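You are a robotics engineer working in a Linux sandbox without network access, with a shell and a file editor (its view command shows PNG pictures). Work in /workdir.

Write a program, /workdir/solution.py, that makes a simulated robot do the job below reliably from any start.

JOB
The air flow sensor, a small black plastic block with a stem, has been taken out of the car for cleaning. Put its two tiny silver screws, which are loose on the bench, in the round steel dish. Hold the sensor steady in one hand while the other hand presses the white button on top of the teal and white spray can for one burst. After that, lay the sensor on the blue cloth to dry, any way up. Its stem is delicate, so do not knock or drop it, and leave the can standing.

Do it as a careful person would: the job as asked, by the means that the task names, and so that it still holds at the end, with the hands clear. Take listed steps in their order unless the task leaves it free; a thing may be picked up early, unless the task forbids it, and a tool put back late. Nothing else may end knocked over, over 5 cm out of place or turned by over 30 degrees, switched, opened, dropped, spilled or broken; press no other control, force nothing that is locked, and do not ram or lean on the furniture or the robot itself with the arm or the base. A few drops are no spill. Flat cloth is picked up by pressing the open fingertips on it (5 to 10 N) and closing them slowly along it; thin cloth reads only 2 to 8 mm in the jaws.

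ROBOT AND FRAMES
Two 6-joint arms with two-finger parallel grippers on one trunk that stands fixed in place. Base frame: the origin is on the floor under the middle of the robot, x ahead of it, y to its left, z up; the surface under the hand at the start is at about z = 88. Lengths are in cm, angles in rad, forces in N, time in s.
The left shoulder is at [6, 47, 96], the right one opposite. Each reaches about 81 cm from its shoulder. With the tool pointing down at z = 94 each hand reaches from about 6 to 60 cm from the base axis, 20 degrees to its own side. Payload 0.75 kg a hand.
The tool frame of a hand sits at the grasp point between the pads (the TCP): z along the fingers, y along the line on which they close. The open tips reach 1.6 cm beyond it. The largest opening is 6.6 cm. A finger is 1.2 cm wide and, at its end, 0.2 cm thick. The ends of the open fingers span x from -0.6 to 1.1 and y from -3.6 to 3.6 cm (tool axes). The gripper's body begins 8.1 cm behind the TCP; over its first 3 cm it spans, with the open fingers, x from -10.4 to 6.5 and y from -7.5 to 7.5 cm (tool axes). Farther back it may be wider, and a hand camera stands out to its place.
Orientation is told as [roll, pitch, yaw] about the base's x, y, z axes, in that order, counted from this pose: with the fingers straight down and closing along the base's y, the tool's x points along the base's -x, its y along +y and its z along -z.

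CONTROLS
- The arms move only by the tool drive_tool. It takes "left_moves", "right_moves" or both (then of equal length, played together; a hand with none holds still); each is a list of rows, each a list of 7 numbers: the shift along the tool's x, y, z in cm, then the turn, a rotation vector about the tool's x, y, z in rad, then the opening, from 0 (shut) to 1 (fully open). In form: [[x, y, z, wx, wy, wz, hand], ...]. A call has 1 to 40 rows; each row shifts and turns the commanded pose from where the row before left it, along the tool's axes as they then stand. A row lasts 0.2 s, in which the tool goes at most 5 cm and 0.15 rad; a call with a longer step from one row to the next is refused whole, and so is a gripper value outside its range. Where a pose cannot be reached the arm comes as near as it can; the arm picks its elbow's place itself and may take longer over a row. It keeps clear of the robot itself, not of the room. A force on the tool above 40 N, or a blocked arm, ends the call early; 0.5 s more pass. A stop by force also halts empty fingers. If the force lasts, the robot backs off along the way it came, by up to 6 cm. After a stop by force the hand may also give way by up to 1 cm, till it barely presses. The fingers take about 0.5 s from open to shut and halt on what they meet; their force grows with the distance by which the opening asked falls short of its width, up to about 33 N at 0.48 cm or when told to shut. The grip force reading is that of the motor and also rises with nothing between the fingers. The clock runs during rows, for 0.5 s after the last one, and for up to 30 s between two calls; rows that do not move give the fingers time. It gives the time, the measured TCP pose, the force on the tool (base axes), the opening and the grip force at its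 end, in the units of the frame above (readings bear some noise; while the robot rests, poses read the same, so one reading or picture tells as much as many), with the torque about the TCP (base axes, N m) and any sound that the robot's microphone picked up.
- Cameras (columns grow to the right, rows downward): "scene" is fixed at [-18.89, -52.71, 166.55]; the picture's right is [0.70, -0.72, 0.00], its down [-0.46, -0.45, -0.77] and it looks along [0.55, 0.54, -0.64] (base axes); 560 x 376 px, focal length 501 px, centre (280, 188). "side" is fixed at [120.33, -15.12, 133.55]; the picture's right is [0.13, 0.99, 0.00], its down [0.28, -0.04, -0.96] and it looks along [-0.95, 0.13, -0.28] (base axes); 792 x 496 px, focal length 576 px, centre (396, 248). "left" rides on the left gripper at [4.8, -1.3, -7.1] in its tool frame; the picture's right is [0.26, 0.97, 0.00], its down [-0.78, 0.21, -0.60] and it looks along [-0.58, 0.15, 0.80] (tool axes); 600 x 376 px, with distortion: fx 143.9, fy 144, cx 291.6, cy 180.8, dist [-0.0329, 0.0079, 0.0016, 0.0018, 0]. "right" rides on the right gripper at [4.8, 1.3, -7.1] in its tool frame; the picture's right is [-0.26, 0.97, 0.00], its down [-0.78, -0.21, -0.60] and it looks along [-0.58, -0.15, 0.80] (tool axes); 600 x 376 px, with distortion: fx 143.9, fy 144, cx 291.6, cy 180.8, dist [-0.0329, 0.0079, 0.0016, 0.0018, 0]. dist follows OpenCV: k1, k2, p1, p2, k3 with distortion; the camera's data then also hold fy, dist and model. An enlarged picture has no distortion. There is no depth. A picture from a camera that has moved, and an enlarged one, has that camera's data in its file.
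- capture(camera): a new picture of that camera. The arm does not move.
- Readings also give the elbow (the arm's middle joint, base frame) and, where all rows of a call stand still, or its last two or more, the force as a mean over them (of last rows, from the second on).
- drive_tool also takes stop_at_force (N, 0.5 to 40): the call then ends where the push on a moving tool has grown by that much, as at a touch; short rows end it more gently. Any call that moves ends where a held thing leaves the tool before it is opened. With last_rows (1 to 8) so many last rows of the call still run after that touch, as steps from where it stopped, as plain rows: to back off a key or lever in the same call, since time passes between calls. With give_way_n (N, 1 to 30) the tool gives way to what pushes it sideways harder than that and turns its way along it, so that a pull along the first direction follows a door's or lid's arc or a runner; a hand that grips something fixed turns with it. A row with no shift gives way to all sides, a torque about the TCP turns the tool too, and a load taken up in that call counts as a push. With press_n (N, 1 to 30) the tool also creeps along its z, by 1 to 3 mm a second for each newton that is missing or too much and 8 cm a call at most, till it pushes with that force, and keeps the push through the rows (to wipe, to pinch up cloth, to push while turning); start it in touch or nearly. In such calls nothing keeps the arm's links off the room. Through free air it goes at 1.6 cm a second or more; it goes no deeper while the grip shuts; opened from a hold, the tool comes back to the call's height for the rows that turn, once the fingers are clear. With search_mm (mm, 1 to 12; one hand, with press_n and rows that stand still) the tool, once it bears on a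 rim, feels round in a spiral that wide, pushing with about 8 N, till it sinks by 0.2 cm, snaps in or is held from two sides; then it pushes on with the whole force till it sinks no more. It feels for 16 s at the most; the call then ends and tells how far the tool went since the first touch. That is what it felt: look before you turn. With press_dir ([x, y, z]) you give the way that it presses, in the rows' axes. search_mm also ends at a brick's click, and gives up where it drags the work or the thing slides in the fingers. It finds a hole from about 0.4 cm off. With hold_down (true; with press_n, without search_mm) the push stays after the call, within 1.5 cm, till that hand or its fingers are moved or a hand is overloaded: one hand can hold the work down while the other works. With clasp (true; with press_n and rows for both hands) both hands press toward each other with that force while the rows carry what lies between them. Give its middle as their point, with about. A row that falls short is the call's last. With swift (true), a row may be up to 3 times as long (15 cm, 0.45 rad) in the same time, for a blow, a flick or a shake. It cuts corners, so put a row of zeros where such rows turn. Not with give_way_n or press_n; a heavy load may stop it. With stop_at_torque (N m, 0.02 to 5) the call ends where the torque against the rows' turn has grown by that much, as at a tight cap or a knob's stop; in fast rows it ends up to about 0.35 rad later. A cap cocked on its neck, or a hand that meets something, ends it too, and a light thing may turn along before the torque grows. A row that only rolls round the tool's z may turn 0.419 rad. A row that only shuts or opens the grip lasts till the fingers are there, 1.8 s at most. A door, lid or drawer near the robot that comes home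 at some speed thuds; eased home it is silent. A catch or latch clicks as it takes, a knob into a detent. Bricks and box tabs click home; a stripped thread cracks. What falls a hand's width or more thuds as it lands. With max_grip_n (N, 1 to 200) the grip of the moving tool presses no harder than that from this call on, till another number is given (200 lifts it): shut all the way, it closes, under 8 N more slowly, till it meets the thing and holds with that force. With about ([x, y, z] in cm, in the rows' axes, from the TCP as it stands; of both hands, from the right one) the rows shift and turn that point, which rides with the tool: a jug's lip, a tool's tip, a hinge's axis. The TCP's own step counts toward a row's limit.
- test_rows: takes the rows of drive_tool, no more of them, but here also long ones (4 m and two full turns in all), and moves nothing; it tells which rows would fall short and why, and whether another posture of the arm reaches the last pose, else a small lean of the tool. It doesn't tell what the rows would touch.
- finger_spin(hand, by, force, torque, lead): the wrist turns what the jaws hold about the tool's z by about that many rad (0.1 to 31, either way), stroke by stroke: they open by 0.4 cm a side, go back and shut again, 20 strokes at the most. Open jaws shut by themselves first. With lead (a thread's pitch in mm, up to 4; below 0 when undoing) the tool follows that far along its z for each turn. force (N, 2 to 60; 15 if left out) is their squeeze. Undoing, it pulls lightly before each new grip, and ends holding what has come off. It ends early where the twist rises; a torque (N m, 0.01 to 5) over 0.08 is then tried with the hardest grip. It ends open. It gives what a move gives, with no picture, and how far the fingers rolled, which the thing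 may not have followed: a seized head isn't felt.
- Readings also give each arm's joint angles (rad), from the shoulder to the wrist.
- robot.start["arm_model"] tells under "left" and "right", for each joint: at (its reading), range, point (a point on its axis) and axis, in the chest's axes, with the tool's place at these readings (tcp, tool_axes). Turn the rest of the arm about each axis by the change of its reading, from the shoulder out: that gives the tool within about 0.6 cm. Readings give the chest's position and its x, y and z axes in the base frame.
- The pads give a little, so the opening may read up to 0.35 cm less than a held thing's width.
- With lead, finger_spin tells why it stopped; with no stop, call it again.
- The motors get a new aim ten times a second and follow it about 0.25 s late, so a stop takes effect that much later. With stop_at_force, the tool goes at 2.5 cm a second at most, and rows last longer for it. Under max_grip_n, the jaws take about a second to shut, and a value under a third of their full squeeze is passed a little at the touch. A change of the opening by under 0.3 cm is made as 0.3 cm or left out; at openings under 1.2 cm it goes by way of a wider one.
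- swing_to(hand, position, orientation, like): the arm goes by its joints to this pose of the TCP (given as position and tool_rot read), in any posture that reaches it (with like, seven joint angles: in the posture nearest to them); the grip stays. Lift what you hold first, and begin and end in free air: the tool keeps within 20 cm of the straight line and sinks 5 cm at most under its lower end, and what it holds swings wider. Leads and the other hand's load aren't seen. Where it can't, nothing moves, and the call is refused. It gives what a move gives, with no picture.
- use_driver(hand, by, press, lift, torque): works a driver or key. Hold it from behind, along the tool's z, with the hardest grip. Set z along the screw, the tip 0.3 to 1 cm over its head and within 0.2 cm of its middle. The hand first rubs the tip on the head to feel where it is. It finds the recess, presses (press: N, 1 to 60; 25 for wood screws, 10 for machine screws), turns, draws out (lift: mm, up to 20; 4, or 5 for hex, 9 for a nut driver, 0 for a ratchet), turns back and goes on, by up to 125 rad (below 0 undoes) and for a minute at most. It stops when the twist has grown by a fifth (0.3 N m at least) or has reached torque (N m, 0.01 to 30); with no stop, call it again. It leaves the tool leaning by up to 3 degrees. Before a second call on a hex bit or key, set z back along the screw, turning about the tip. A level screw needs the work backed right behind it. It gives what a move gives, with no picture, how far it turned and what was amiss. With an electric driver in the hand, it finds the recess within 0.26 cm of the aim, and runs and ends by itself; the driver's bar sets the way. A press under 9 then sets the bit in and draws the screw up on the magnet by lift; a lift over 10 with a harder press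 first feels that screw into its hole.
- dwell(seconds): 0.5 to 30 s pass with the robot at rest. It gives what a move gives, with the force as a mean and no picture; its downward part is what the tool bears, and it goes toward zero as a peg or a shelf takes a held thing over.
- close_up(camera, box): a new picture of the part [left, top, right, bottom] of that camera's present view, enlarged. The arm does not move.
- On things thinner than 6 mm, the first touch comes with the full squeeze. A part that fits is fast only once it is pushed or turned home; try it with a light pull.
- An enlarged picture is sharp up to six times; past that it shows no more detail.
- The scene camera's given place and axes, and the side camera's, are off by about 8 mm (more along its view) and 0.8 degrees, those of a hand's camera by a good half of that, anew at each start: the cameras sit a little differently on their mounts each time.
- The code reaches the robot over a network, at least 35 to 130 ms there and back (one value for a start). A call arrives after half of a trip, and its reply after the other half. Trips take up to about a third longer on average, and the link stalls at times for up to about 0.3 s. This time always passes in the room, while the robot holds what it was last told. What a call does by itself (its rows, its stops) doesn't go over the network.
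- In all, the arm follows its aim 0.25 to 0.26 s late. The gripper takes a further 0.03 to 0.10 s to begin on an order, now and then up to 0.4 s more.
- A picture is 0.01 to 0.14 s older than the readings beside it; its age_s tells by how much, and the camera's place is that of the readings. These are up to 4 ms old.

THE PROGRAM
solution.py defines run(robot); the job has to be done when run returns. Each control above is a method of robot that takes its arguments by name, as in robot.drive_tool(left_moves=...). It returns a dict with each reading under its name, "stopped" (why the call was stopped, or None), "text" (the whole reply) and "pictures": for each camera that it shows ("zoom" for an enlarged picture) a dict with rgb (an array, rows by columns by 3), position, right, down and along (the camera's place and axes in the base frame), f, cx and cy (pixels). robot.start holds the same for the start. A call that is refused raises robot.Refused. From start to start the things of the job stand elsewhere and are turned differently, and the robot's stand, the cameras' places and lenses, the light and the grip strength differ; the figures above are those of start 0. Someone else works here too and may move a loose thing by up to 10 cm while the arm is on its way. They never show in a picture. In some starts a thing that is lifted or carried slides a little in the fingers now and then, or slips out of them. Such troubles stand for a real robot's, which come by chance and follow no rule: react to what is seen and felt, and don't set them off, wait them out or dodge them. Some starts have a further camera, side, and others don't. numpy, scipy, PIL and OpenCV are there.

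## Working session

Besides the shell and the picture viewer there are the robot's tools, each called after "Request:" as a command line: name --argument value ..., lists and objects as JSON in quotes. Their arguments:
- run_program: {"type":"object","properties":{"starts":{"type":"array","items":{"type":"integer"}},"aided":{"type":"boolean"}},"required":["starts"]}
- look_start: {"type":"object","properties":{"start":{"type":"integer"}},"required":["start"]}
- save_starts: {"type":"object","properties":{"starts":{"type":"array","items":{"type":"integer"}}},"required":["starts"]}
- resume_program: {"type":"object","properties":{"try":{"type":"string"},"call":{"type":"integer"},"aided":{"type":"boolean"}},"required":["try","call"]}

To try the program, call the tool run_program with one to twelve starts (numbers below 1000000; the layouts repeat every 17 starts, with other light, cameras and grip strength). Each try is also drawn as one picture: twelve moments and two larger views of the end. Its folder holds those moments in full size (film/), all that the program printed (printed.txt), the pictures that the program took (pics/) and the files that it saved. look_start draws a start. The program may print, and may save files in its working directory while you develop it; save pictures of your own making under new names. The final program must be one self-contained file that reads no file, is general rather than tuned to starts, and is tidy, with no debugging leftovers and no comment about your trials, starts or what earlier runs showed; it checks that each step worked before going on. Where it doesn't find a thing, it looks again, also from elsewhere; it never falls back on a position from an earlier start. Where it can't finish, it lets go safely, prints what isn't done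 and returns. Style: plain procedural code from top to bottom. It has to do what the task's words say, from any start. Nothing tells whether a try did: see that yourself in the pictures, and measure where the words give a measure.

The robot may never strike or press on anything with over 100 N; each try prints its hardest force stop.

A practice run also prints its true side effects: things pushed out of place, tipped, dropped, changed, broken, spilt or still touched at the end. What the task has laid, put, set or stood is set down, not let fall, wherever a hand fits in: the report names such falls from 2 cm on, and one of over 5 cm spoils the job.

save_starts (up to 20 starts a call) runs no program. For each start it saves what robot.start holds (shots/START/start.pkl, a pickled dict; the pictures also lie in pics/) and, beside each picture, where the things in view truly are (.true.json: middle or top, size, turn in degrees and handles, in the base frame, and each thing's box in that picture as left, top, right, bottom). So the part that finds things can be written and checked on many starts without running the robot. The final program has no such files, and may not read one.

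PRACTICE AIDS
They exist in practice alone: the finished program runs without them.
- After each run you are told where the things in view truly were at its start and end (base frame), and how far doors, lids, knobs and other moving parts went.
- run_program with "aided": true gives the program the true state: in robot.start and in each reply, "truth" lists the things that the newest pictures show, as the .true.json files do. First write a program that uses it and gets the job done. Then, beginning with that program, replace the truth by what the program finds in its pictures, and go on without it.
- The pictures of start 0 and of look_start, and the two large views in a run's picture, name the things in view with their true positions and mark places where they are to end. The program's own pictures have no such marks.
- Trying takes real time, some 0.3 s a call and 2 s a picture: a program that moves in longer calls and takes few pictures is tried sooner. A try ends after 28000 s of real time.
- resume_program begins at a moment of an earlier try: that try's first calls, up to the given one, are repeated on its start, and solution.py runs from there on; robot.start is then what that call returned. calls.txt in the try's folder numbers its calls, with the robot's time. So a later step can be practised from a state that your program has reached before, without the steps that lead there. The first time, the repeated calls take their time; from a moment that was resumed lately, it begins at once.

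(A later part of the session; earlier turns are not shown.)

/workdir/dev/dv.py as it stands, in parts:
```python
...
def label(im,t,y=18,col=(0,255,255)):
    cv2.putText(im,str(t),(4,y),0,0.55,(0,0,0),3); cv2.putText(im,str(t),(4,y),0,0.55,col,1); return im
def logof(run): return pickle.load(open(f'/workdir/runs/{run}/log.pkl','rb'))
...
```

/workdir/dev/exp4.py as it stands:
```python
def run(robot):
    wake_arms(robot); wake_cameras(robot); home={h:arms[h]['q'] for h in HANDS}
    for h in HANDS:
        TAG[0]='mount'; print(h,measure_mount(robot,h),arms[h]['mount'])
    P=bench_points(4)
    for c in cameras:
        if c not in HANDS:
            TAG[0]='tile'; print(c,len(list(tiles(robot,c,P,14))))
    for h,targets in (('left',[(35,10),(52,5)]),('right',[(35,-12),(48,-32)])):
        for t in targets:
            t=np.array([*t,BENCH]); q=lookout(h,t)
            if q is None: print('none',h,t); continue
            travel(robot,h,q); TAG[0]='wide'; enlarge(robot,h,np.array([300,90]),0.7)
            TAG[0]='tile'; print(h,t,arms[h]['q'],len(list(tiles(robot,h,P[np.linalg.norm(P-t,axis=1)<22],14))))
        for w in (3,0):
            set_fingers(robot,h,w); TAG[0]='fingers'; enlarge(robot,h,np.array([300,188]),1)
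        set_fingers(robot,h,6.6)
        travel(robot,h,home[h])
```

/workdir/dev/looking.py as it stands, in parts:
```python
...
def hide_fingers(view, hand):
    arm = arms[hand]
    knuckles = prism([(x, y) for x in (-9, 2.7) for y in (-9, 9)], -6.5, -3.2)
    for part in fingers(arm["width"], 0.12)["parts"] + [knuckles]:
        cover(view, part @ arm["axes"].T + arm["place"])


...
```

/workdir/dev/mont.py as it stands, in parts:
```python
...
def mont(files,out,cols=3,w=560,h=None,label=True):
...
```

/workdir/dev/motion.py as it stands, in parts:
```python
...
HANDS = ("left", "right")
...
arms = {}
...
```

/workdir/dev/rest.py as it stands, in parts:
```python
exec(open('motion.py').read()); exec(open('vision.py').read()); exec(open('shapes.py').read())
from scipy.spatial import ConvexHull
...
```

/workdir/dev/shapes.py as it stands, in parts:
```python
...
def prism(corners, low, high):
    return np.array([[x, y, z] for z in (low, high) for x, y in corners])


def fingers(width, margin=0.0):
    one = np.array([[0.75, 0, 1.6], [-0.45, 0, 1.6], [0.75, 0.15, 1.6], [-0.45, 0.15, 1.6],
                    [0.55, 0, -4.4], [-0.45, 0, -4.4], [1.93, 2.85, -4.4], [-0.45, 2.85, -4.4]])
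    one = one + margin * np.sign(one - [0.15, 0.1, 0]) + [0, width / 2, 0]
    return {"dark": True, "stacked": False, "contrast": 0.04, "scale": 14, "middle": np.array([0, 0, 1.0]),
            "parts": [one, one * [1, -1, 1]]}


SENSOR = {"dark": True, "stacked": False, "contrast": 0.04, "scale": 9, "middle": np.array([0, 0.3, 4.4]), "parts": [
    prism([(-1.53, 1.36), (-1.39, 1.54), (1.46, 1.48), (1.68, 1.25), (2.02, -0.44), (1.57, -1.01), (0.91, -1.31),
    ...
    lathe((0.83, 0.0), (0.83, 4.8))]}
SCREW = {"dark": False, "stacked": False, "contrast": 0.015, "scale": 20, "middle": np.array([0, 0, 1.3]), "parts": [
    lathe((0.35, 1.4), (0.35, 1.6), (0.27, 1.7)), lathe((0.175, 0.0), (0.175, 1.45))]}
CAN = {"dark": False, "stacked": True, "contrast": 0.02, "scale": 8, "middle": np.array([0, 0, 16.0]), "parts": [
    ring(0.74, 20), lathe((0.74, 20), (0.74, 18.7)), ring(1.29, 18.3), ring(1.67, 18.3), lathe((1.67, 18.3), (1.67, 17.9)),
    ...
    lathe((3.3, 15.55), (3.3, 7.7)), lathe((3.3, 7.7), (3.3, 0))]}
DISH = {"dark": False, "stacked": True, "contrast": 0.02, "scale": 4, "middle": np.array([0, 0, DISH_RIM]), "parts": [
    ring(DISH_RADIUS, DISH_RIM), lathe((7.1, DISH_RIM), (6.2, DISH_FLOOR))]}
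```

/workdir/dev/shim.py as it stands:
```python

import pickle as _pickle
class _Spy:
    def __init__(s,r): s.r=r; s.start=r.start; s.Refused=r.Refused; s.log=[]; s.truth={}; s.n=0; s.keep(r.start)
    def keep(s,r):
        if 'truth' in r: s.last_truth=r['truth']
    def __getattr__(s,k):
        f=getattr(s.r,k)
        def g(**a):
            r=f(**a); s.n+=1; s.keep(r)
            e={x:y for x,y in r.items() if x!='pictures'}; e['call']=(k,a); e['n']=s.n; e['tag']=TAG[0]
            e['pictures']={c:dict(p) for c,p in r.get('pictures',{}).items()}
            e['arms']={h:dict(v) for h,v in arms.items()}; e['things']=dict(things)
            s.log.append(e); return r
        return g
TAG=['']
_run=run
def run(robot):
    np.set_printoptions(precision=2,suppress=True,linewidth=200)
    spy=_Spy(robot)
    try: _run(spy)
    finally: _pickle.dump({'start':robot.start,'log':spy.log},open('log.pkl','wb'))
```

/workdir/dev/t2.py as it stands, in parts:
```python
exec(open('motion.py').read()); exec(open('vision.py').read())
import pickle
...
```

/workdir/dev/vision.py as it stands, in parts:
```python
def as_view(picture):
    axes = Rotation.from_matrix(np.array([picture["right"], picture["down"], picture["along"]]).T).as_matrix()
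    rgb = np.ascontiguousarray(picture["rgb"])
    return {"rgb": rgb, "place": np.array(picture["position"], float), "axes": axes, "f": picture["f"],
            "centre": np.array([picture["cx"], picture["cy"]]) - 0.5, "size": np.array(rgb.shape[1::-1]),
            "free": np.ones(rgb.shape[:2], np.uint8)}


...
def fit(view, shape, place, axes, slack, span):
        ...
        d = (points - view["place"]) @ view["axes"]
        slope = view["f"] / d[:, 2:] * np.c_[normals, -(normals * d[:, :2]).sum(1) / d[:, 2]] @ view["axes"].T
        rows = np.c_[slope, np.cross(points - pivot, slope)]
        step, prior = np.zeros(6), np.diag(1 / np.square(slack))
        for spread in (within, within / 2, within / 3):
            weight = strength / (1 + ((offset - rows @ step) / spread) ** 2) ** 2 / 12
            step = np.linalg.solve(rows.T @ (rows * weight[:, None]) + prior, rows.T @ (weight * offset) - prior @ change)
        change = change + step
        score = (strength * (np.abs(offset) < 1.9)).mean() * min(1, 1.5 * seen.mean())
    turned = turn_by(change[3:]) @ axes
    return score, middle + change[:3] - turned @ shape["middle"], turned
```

```bash
cd /workdir/dev; cat > t7.py <<'E'
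for f in 'motion shapes vision looking dv'.split(): exec(open(f+'.py').read())
ims=[]
for run in ('008_start21','008_start33'):
    L=logof(run); S=set()
    for e in L['log']:
        for t in e.get('truth',[]):
            if 'screw'==t['name'][-5:]: S.add((e['n'],e['call'][1].get('camera'),tuple(t['centre'])))
    print(sorted(S,key=str))
L=logof('008_start21')
for e in L['log']:
    if 'zoom' in e['pictures'] and e['call'][1]['camera'] in HANDS:
        v=as_view(e['pictures']['zoom']); h=e['call'][1]['camera']; arms.update(e['arms']); v['place']+=arms[h]['axes']@arms[h]['mount']; hide_fingers(v,h)
        im=np.ascontiguousarray(v['rgb'][:,:,::-1]); im[v['free']==0]+=np.array([0,0,60],np.uint8); ims.append(label(im,f"{e['n']} {e['tag']} {h}"))
mont(ims,'m.png',4,480)
E
python3 t7.py
```

```text
[(1, 'left', (35.9, 16.5, 88.9)), (10, 'scene', (25.1, -1.3, 88.9)), (10, 'scene', (35.9, 16.5, 88.9)), (11, 'scene', (35.9, 16.5, 88.9)), (12, 'scene', (25.1, -1.3, 88.9)), (12, 'scene', (35.9, 16.5, 88.9)), (13, 'scene', (35.9, 16.5, 88.9)), (14, 'scene', (35.9, 16.5, 88.9)), (15, 'scene', (35.9, 16.5, 88.9)), (16, 'side', (35.9, 16.5, 88.9)), (17, 'side', (25.1, -1.3, 88.9)), (17, 'side', (35.9, 16.5, 88.9)), (18, 'side', (25.1, -1.3, 88.9)), (18, 'side', (35.9, 16.5, 88.9)), (19, 'side', (25.1, -1.3, 88.9)), (19, 'side', (35.9, 16.5, 88.9)), (2, 'right', (35.9, 16.5, 88.9)), (20, 'side', (25.1, -1.3, 88.9)), (20, 'side', (35.9, 16.5, 88.9)), (21, None, (25.1, -1.3, 88.9)), (21, None, (35.9, 16.5, 88.9)), (22, 'left', (25.1, -1.3, 88.9)), (22, 'left', (35.9, 16.5, 88.9)), (23, 'left', (25.1, -1.3, 88.9)), (23, 'left', (35.9, 16.5, 88.9)), (24, 'left', (25.1, -1.3, 88.9)), (24, 'left', (35.9, 16.5, 88.9)), (25, 'left', (25.1, -1.3, 88.9)), (25, 'left', (35.9, 16.5, 88.9)),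 (26, None, (25.1, -1.3, 88.9)), (26, None, (35.9, 16.5, 88.9)), (27, 'left', (35.9, 16.5, 88.9)), (28, 'left', (35.9, 16.5, 88.9)), (29, 'left', (35.9, 16.5, 88.9)), (3, 'scene', (35.9, 16.5, 88.9)), (30, None, (35.9, 16.5, 88.9)), (31, 'left', (35.9, 16.5, 88.9)), (32, None, (35.9, 16.5, 88.9)), (33, 'left', (35.9, 16.5, 88.9)), (34, None, (35.9, 16.5, 88.9)), (35, None, (35.9, 16.5, 88.9)), (36, None, (35.9, 16.5, 88.9)), (37, 'right', (25.1, -1.3, 88.9)), (37, 'right', (35.9, 16.5, 88.9)), (38, 'right', (25.1, -1.3, 88.9)), (38, 'right', (35.9, 16.5, 88.9)), (39, 'right', (25.1, -1.3, 88.9)), (39, 'right', (35.9, 16.5, 88.9)), (4, 'scene', (35.9, 16.5, 88.9)), (40, 'right', (25.1, -1.3, 88.9)), (40, 'right', (35.9, 16.5, 88.9)), (41, None, (25.1, -1.3, 88.9)), (41, None, (35.9, 16.5, 88.9)), (42, 'right', (35.9, 16.5, 88.9)), (43, 'right', (35.9, 16.5, 88.9)), (44, 'right', (35.9, 16.5, 88.9)), (45, None, (35.9, 16.5, 88.9)), (46, 'right', (35.9, 16.5, 88.9)), (47, None, (35.9, 16.5, 88.9)), (48, 'right', (35.9, 16.5, 88.9)), (49, None, (35.9, 16.5, 88.9)), (5, 'scene', (35.9, 16.5, 88.9)), (50, None, (35.9, 16.5, 88.9)), (6, 'scene', (35.9, 16.5, 88.9)), (7, 'scene', (35.9, 16.5, 88.9)), (8, 'scene', (35.9, 16.5, 88.9)), (9, 'scene', (35.9, 16.5, 88.9))]
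[(1, 'left', (40.0, 1.5, 88.9)), (10, 'scene', (40.0, 1.5, 88.9)), (11, 'scene', (40.0, 1.5, 88.9)), (12, 'scene', (40.0, 1.5, 88.9)), (13, 'scene', (40.0, 1.5, 88.9)), (14, 'scene', (40.0, 1.5, 88.9)), (15, 'scene', (40.0, 1.5, 88.9)), (16, 'scene', (40.0, 1.5, 88.9)), (17, 'side', (22.6, -4.0, 88.9)), (17, 'side', (40.0, 1.5, 88.9)), (18, 'side', (22.6, -4.0, 88.9)), (18, 'side', (40.0, 1.5, 88.9)), (19, 'side', (40.0, 1.5, 88.9)), (2, 'right', (40.0, 1.5, 88.9)), (20, None, (40.0, 1.5, 88.9)), (21, 'left', (22.6, -4.0, 88.9)), (21, 'left', (40.0, 1.5, 88.9)), (22, 'left', (22.6, -4.0, 88.9)), (22, 'left', (40.0, 1.5, 88.9)), (23, 'left', (40.0, 1.5, 88.9)), (24, 'left', (22.6, -4.0, 88.9)), (24, 'left', (40.0, 1.5, 88.9)), (25, None, (22.6, -4.0, 88.9)), (25, None, (40.0, 1.5, 88.9)), (26, 'left', (40.0, 1.5, 88.9)), (27, 'left', (40.0, 1.5, 88.9)), (28, 'left', (40.0, 1.5, 88.9)), (29, None, (40.0, 1.5, 88.9)), (3, 'scene', (40.0, 1.5, 88.9)), (30, 'left', (40.0, 1.5, 88.9)), (31, None, (40.0, 1.5, 88.9)), (32, 'left', (40.0, 1.5, 88.9)), (33, None, (40.0, 1.5, 88.9)), (34, None, (40.0, 1.5, 88.9)), (35, None, (40.0, 1.5, 88.9)), (36, 'right', (22.6, -4.0, 88.9)), (36, 'right', (40.0, 1.5, 88.9)), (37, 'right', (22.6, -4.0, 88.9)), (37, 'right', (40.0, 1.5, 88.9)), (38, 'right', (22.6, -4.0, 88.9)), (38, 'right', (40.0, 1.5, 88.9)), (39, 'right', (22.6, -4.0, 88.9)), (39, 'right', (40.0, 1.5, 88.9)), (4, 'scene', (22.6, -4.0, 88.9)), (4, 'scene', (40.0, 1.5, 88.9)), (40, None, (22.6, -4.0, 88.9)), (40, None, (40.0, 1.5, 88.9)), (41, 'right', (40.0, 1.5, 88.9)), (42, 'right', (40.0, 1.5, 88.9)), (43, 'right', (40.0, 1.5, 88.9)), (44, 'right', (40.0, 1.5, 88.9)), (45, None, (40.0, 1.5, 88.9)), (46, 'right', (40.0, 1.5, 88.9)), (47, None, (40.0, 1.5, 88.9)), (48, 'right',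 (40.0, 1.5, 88.9)), (49, None, (40.0, 1.5, 88.9)), (5, 'scene', (40.0, 1.5, 88.9)), (50, None, (40.0, 1.5, 88.9)), (6, 'scene', (40.0, 1.5, 88.9)), (7, 'scene', (40.0, 1.5, 88.9)), (8, 'scene', (40.0, 1.5, 88.9)), (9, 'scene', (40.0, 1.5, 88.9))]
```

View /workdir/dev/m.png

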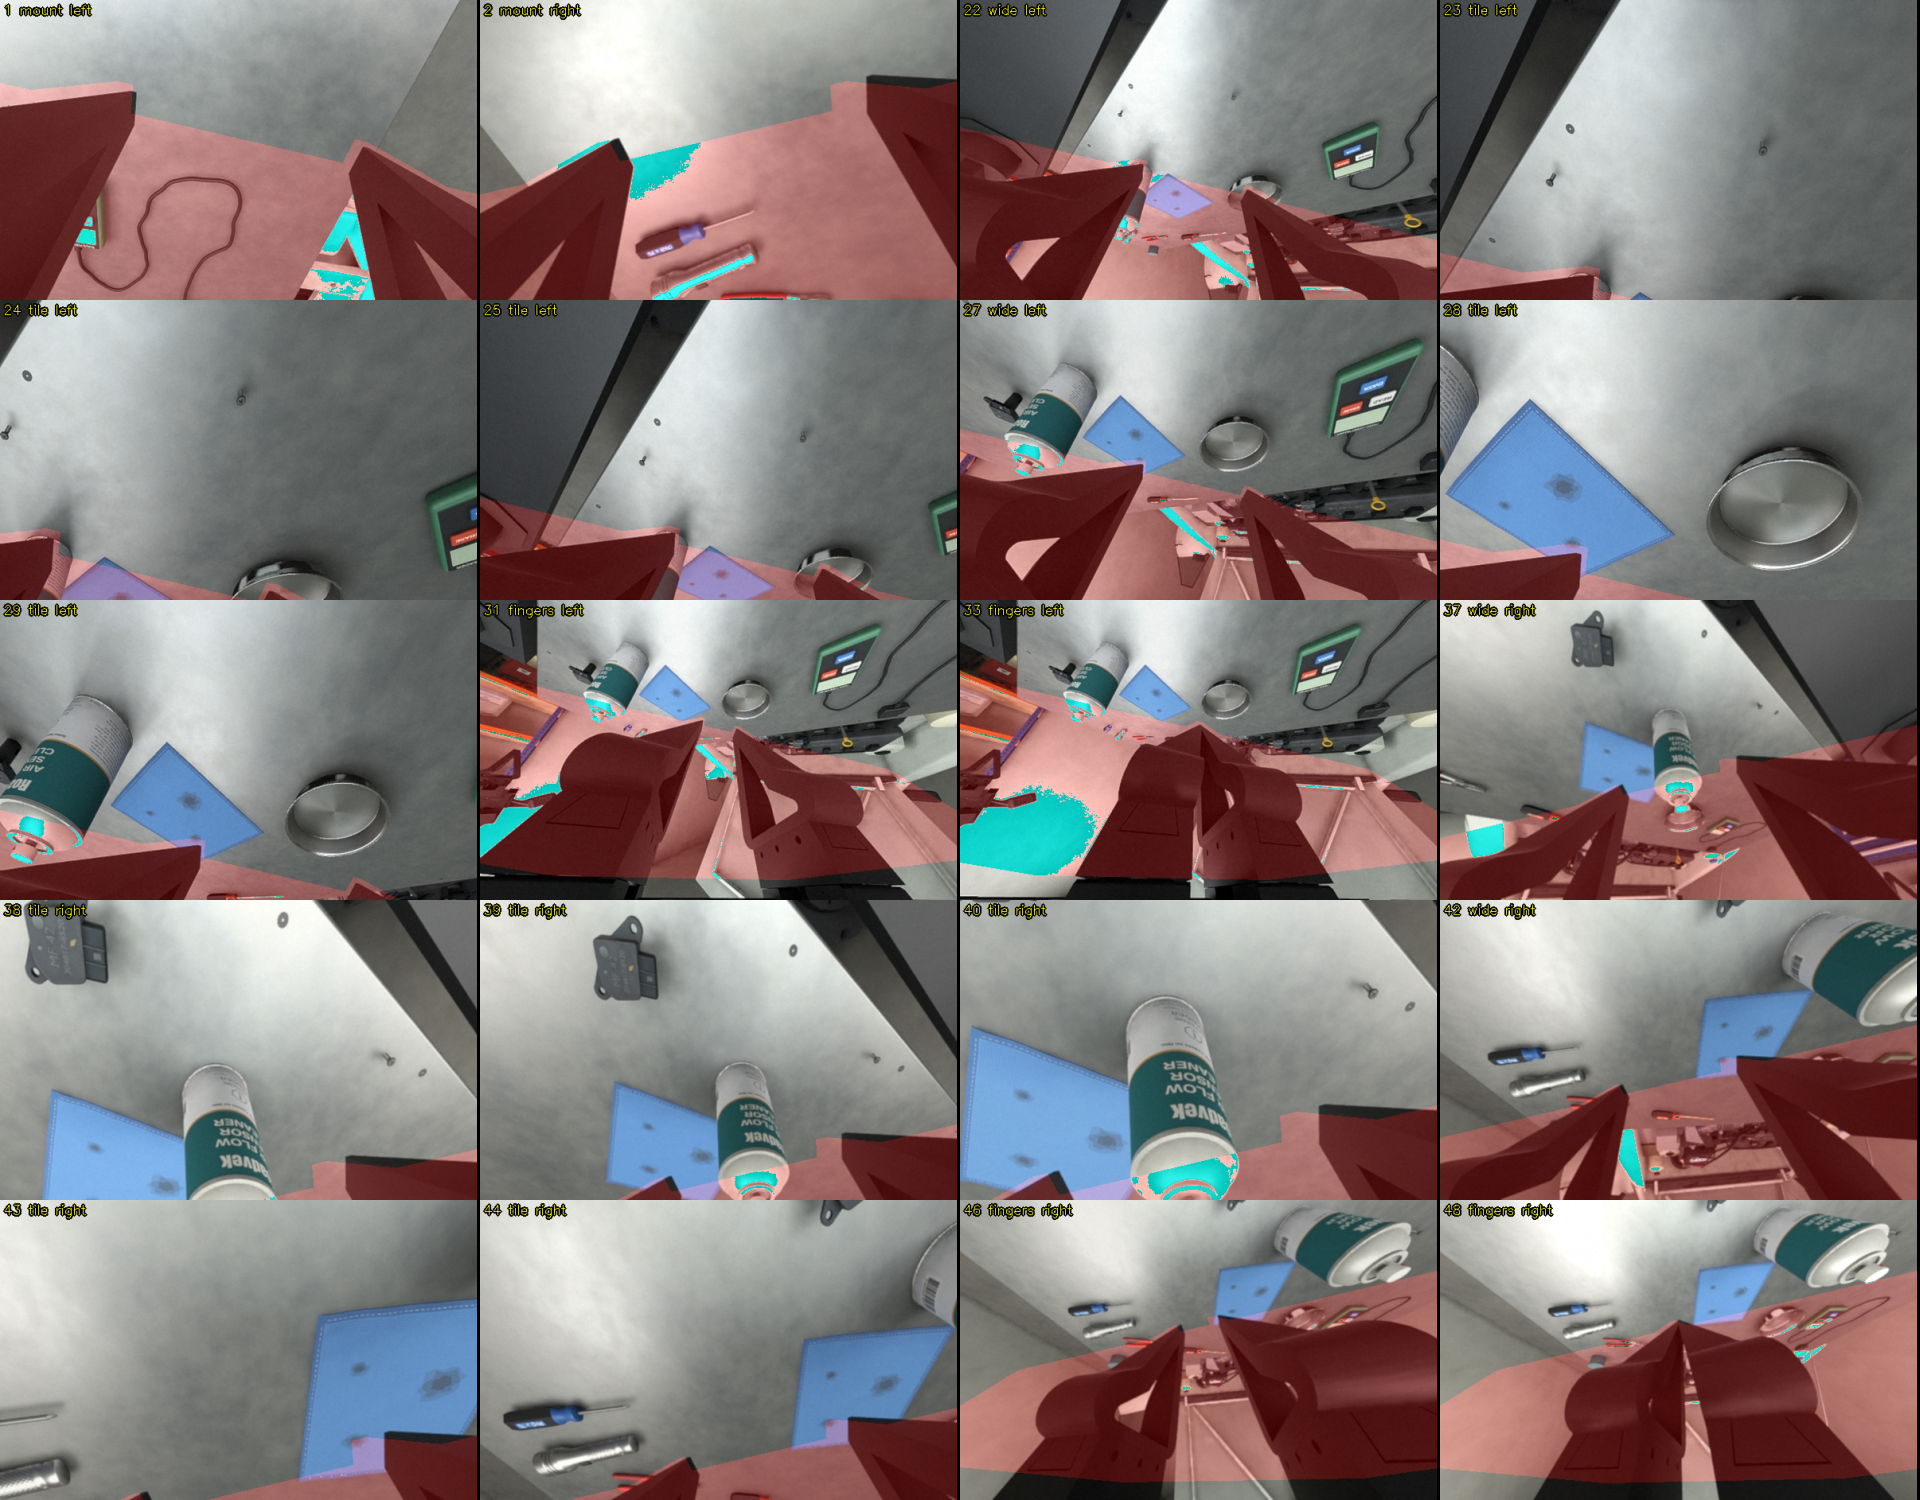

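```bash
cd /workdir/dev; python3 - <<'E'
s=open('looking.py').read()
s=s.replace('''    knuckles = prism([(x, y) for x in (-9, 2.7) for y in (-9, 9)], -6.5, -3.2)
    for part in fingers(arm["width"], 0.12)["parts"] + [knuckles]:''','''    knuckle = prism([(x, arm["width"] / 2 + y) for x in (-1, 2.7) for y in (0.9, 4.6)], -6.0, -3.3)
    palm = prism([(x, y) for x in (-9, 0) for y in (-9, 9)], -6.5, -3.3)
    for part in fingers(arm["width"], 0.1)["parts"] + [knuckle, knuckle * [1, -1, 1], palm]:''')
open('looking.py','w').write(s)
s=open('vision.py').read()
s=s.replace('min(1, 1.5 * seen.mean())','min(1, seen.mean() / shape["shown"])')
open('vision.py','w').write(s)
s=open('shapes.py').read()
s=s.replace('"scale": 14,','"scale": 14, "shown": 0.2,').replace('"scale": 9,','"scale": 9, "shown": 0.6,').replace('"scale": 20,','"scale": 20, "shown": 0.7,').replace('"scale": 8,','"scale": 8, "shown": 0.45,').replace('"scale": 4,','"scale": 4, "shown": 0.5,')
open('shapes.py','w').write(s)
E
cat motion.py shapes.py vision.py looking.py exp4.py shim.py > ../solution.py
```

```text
(no output)
```

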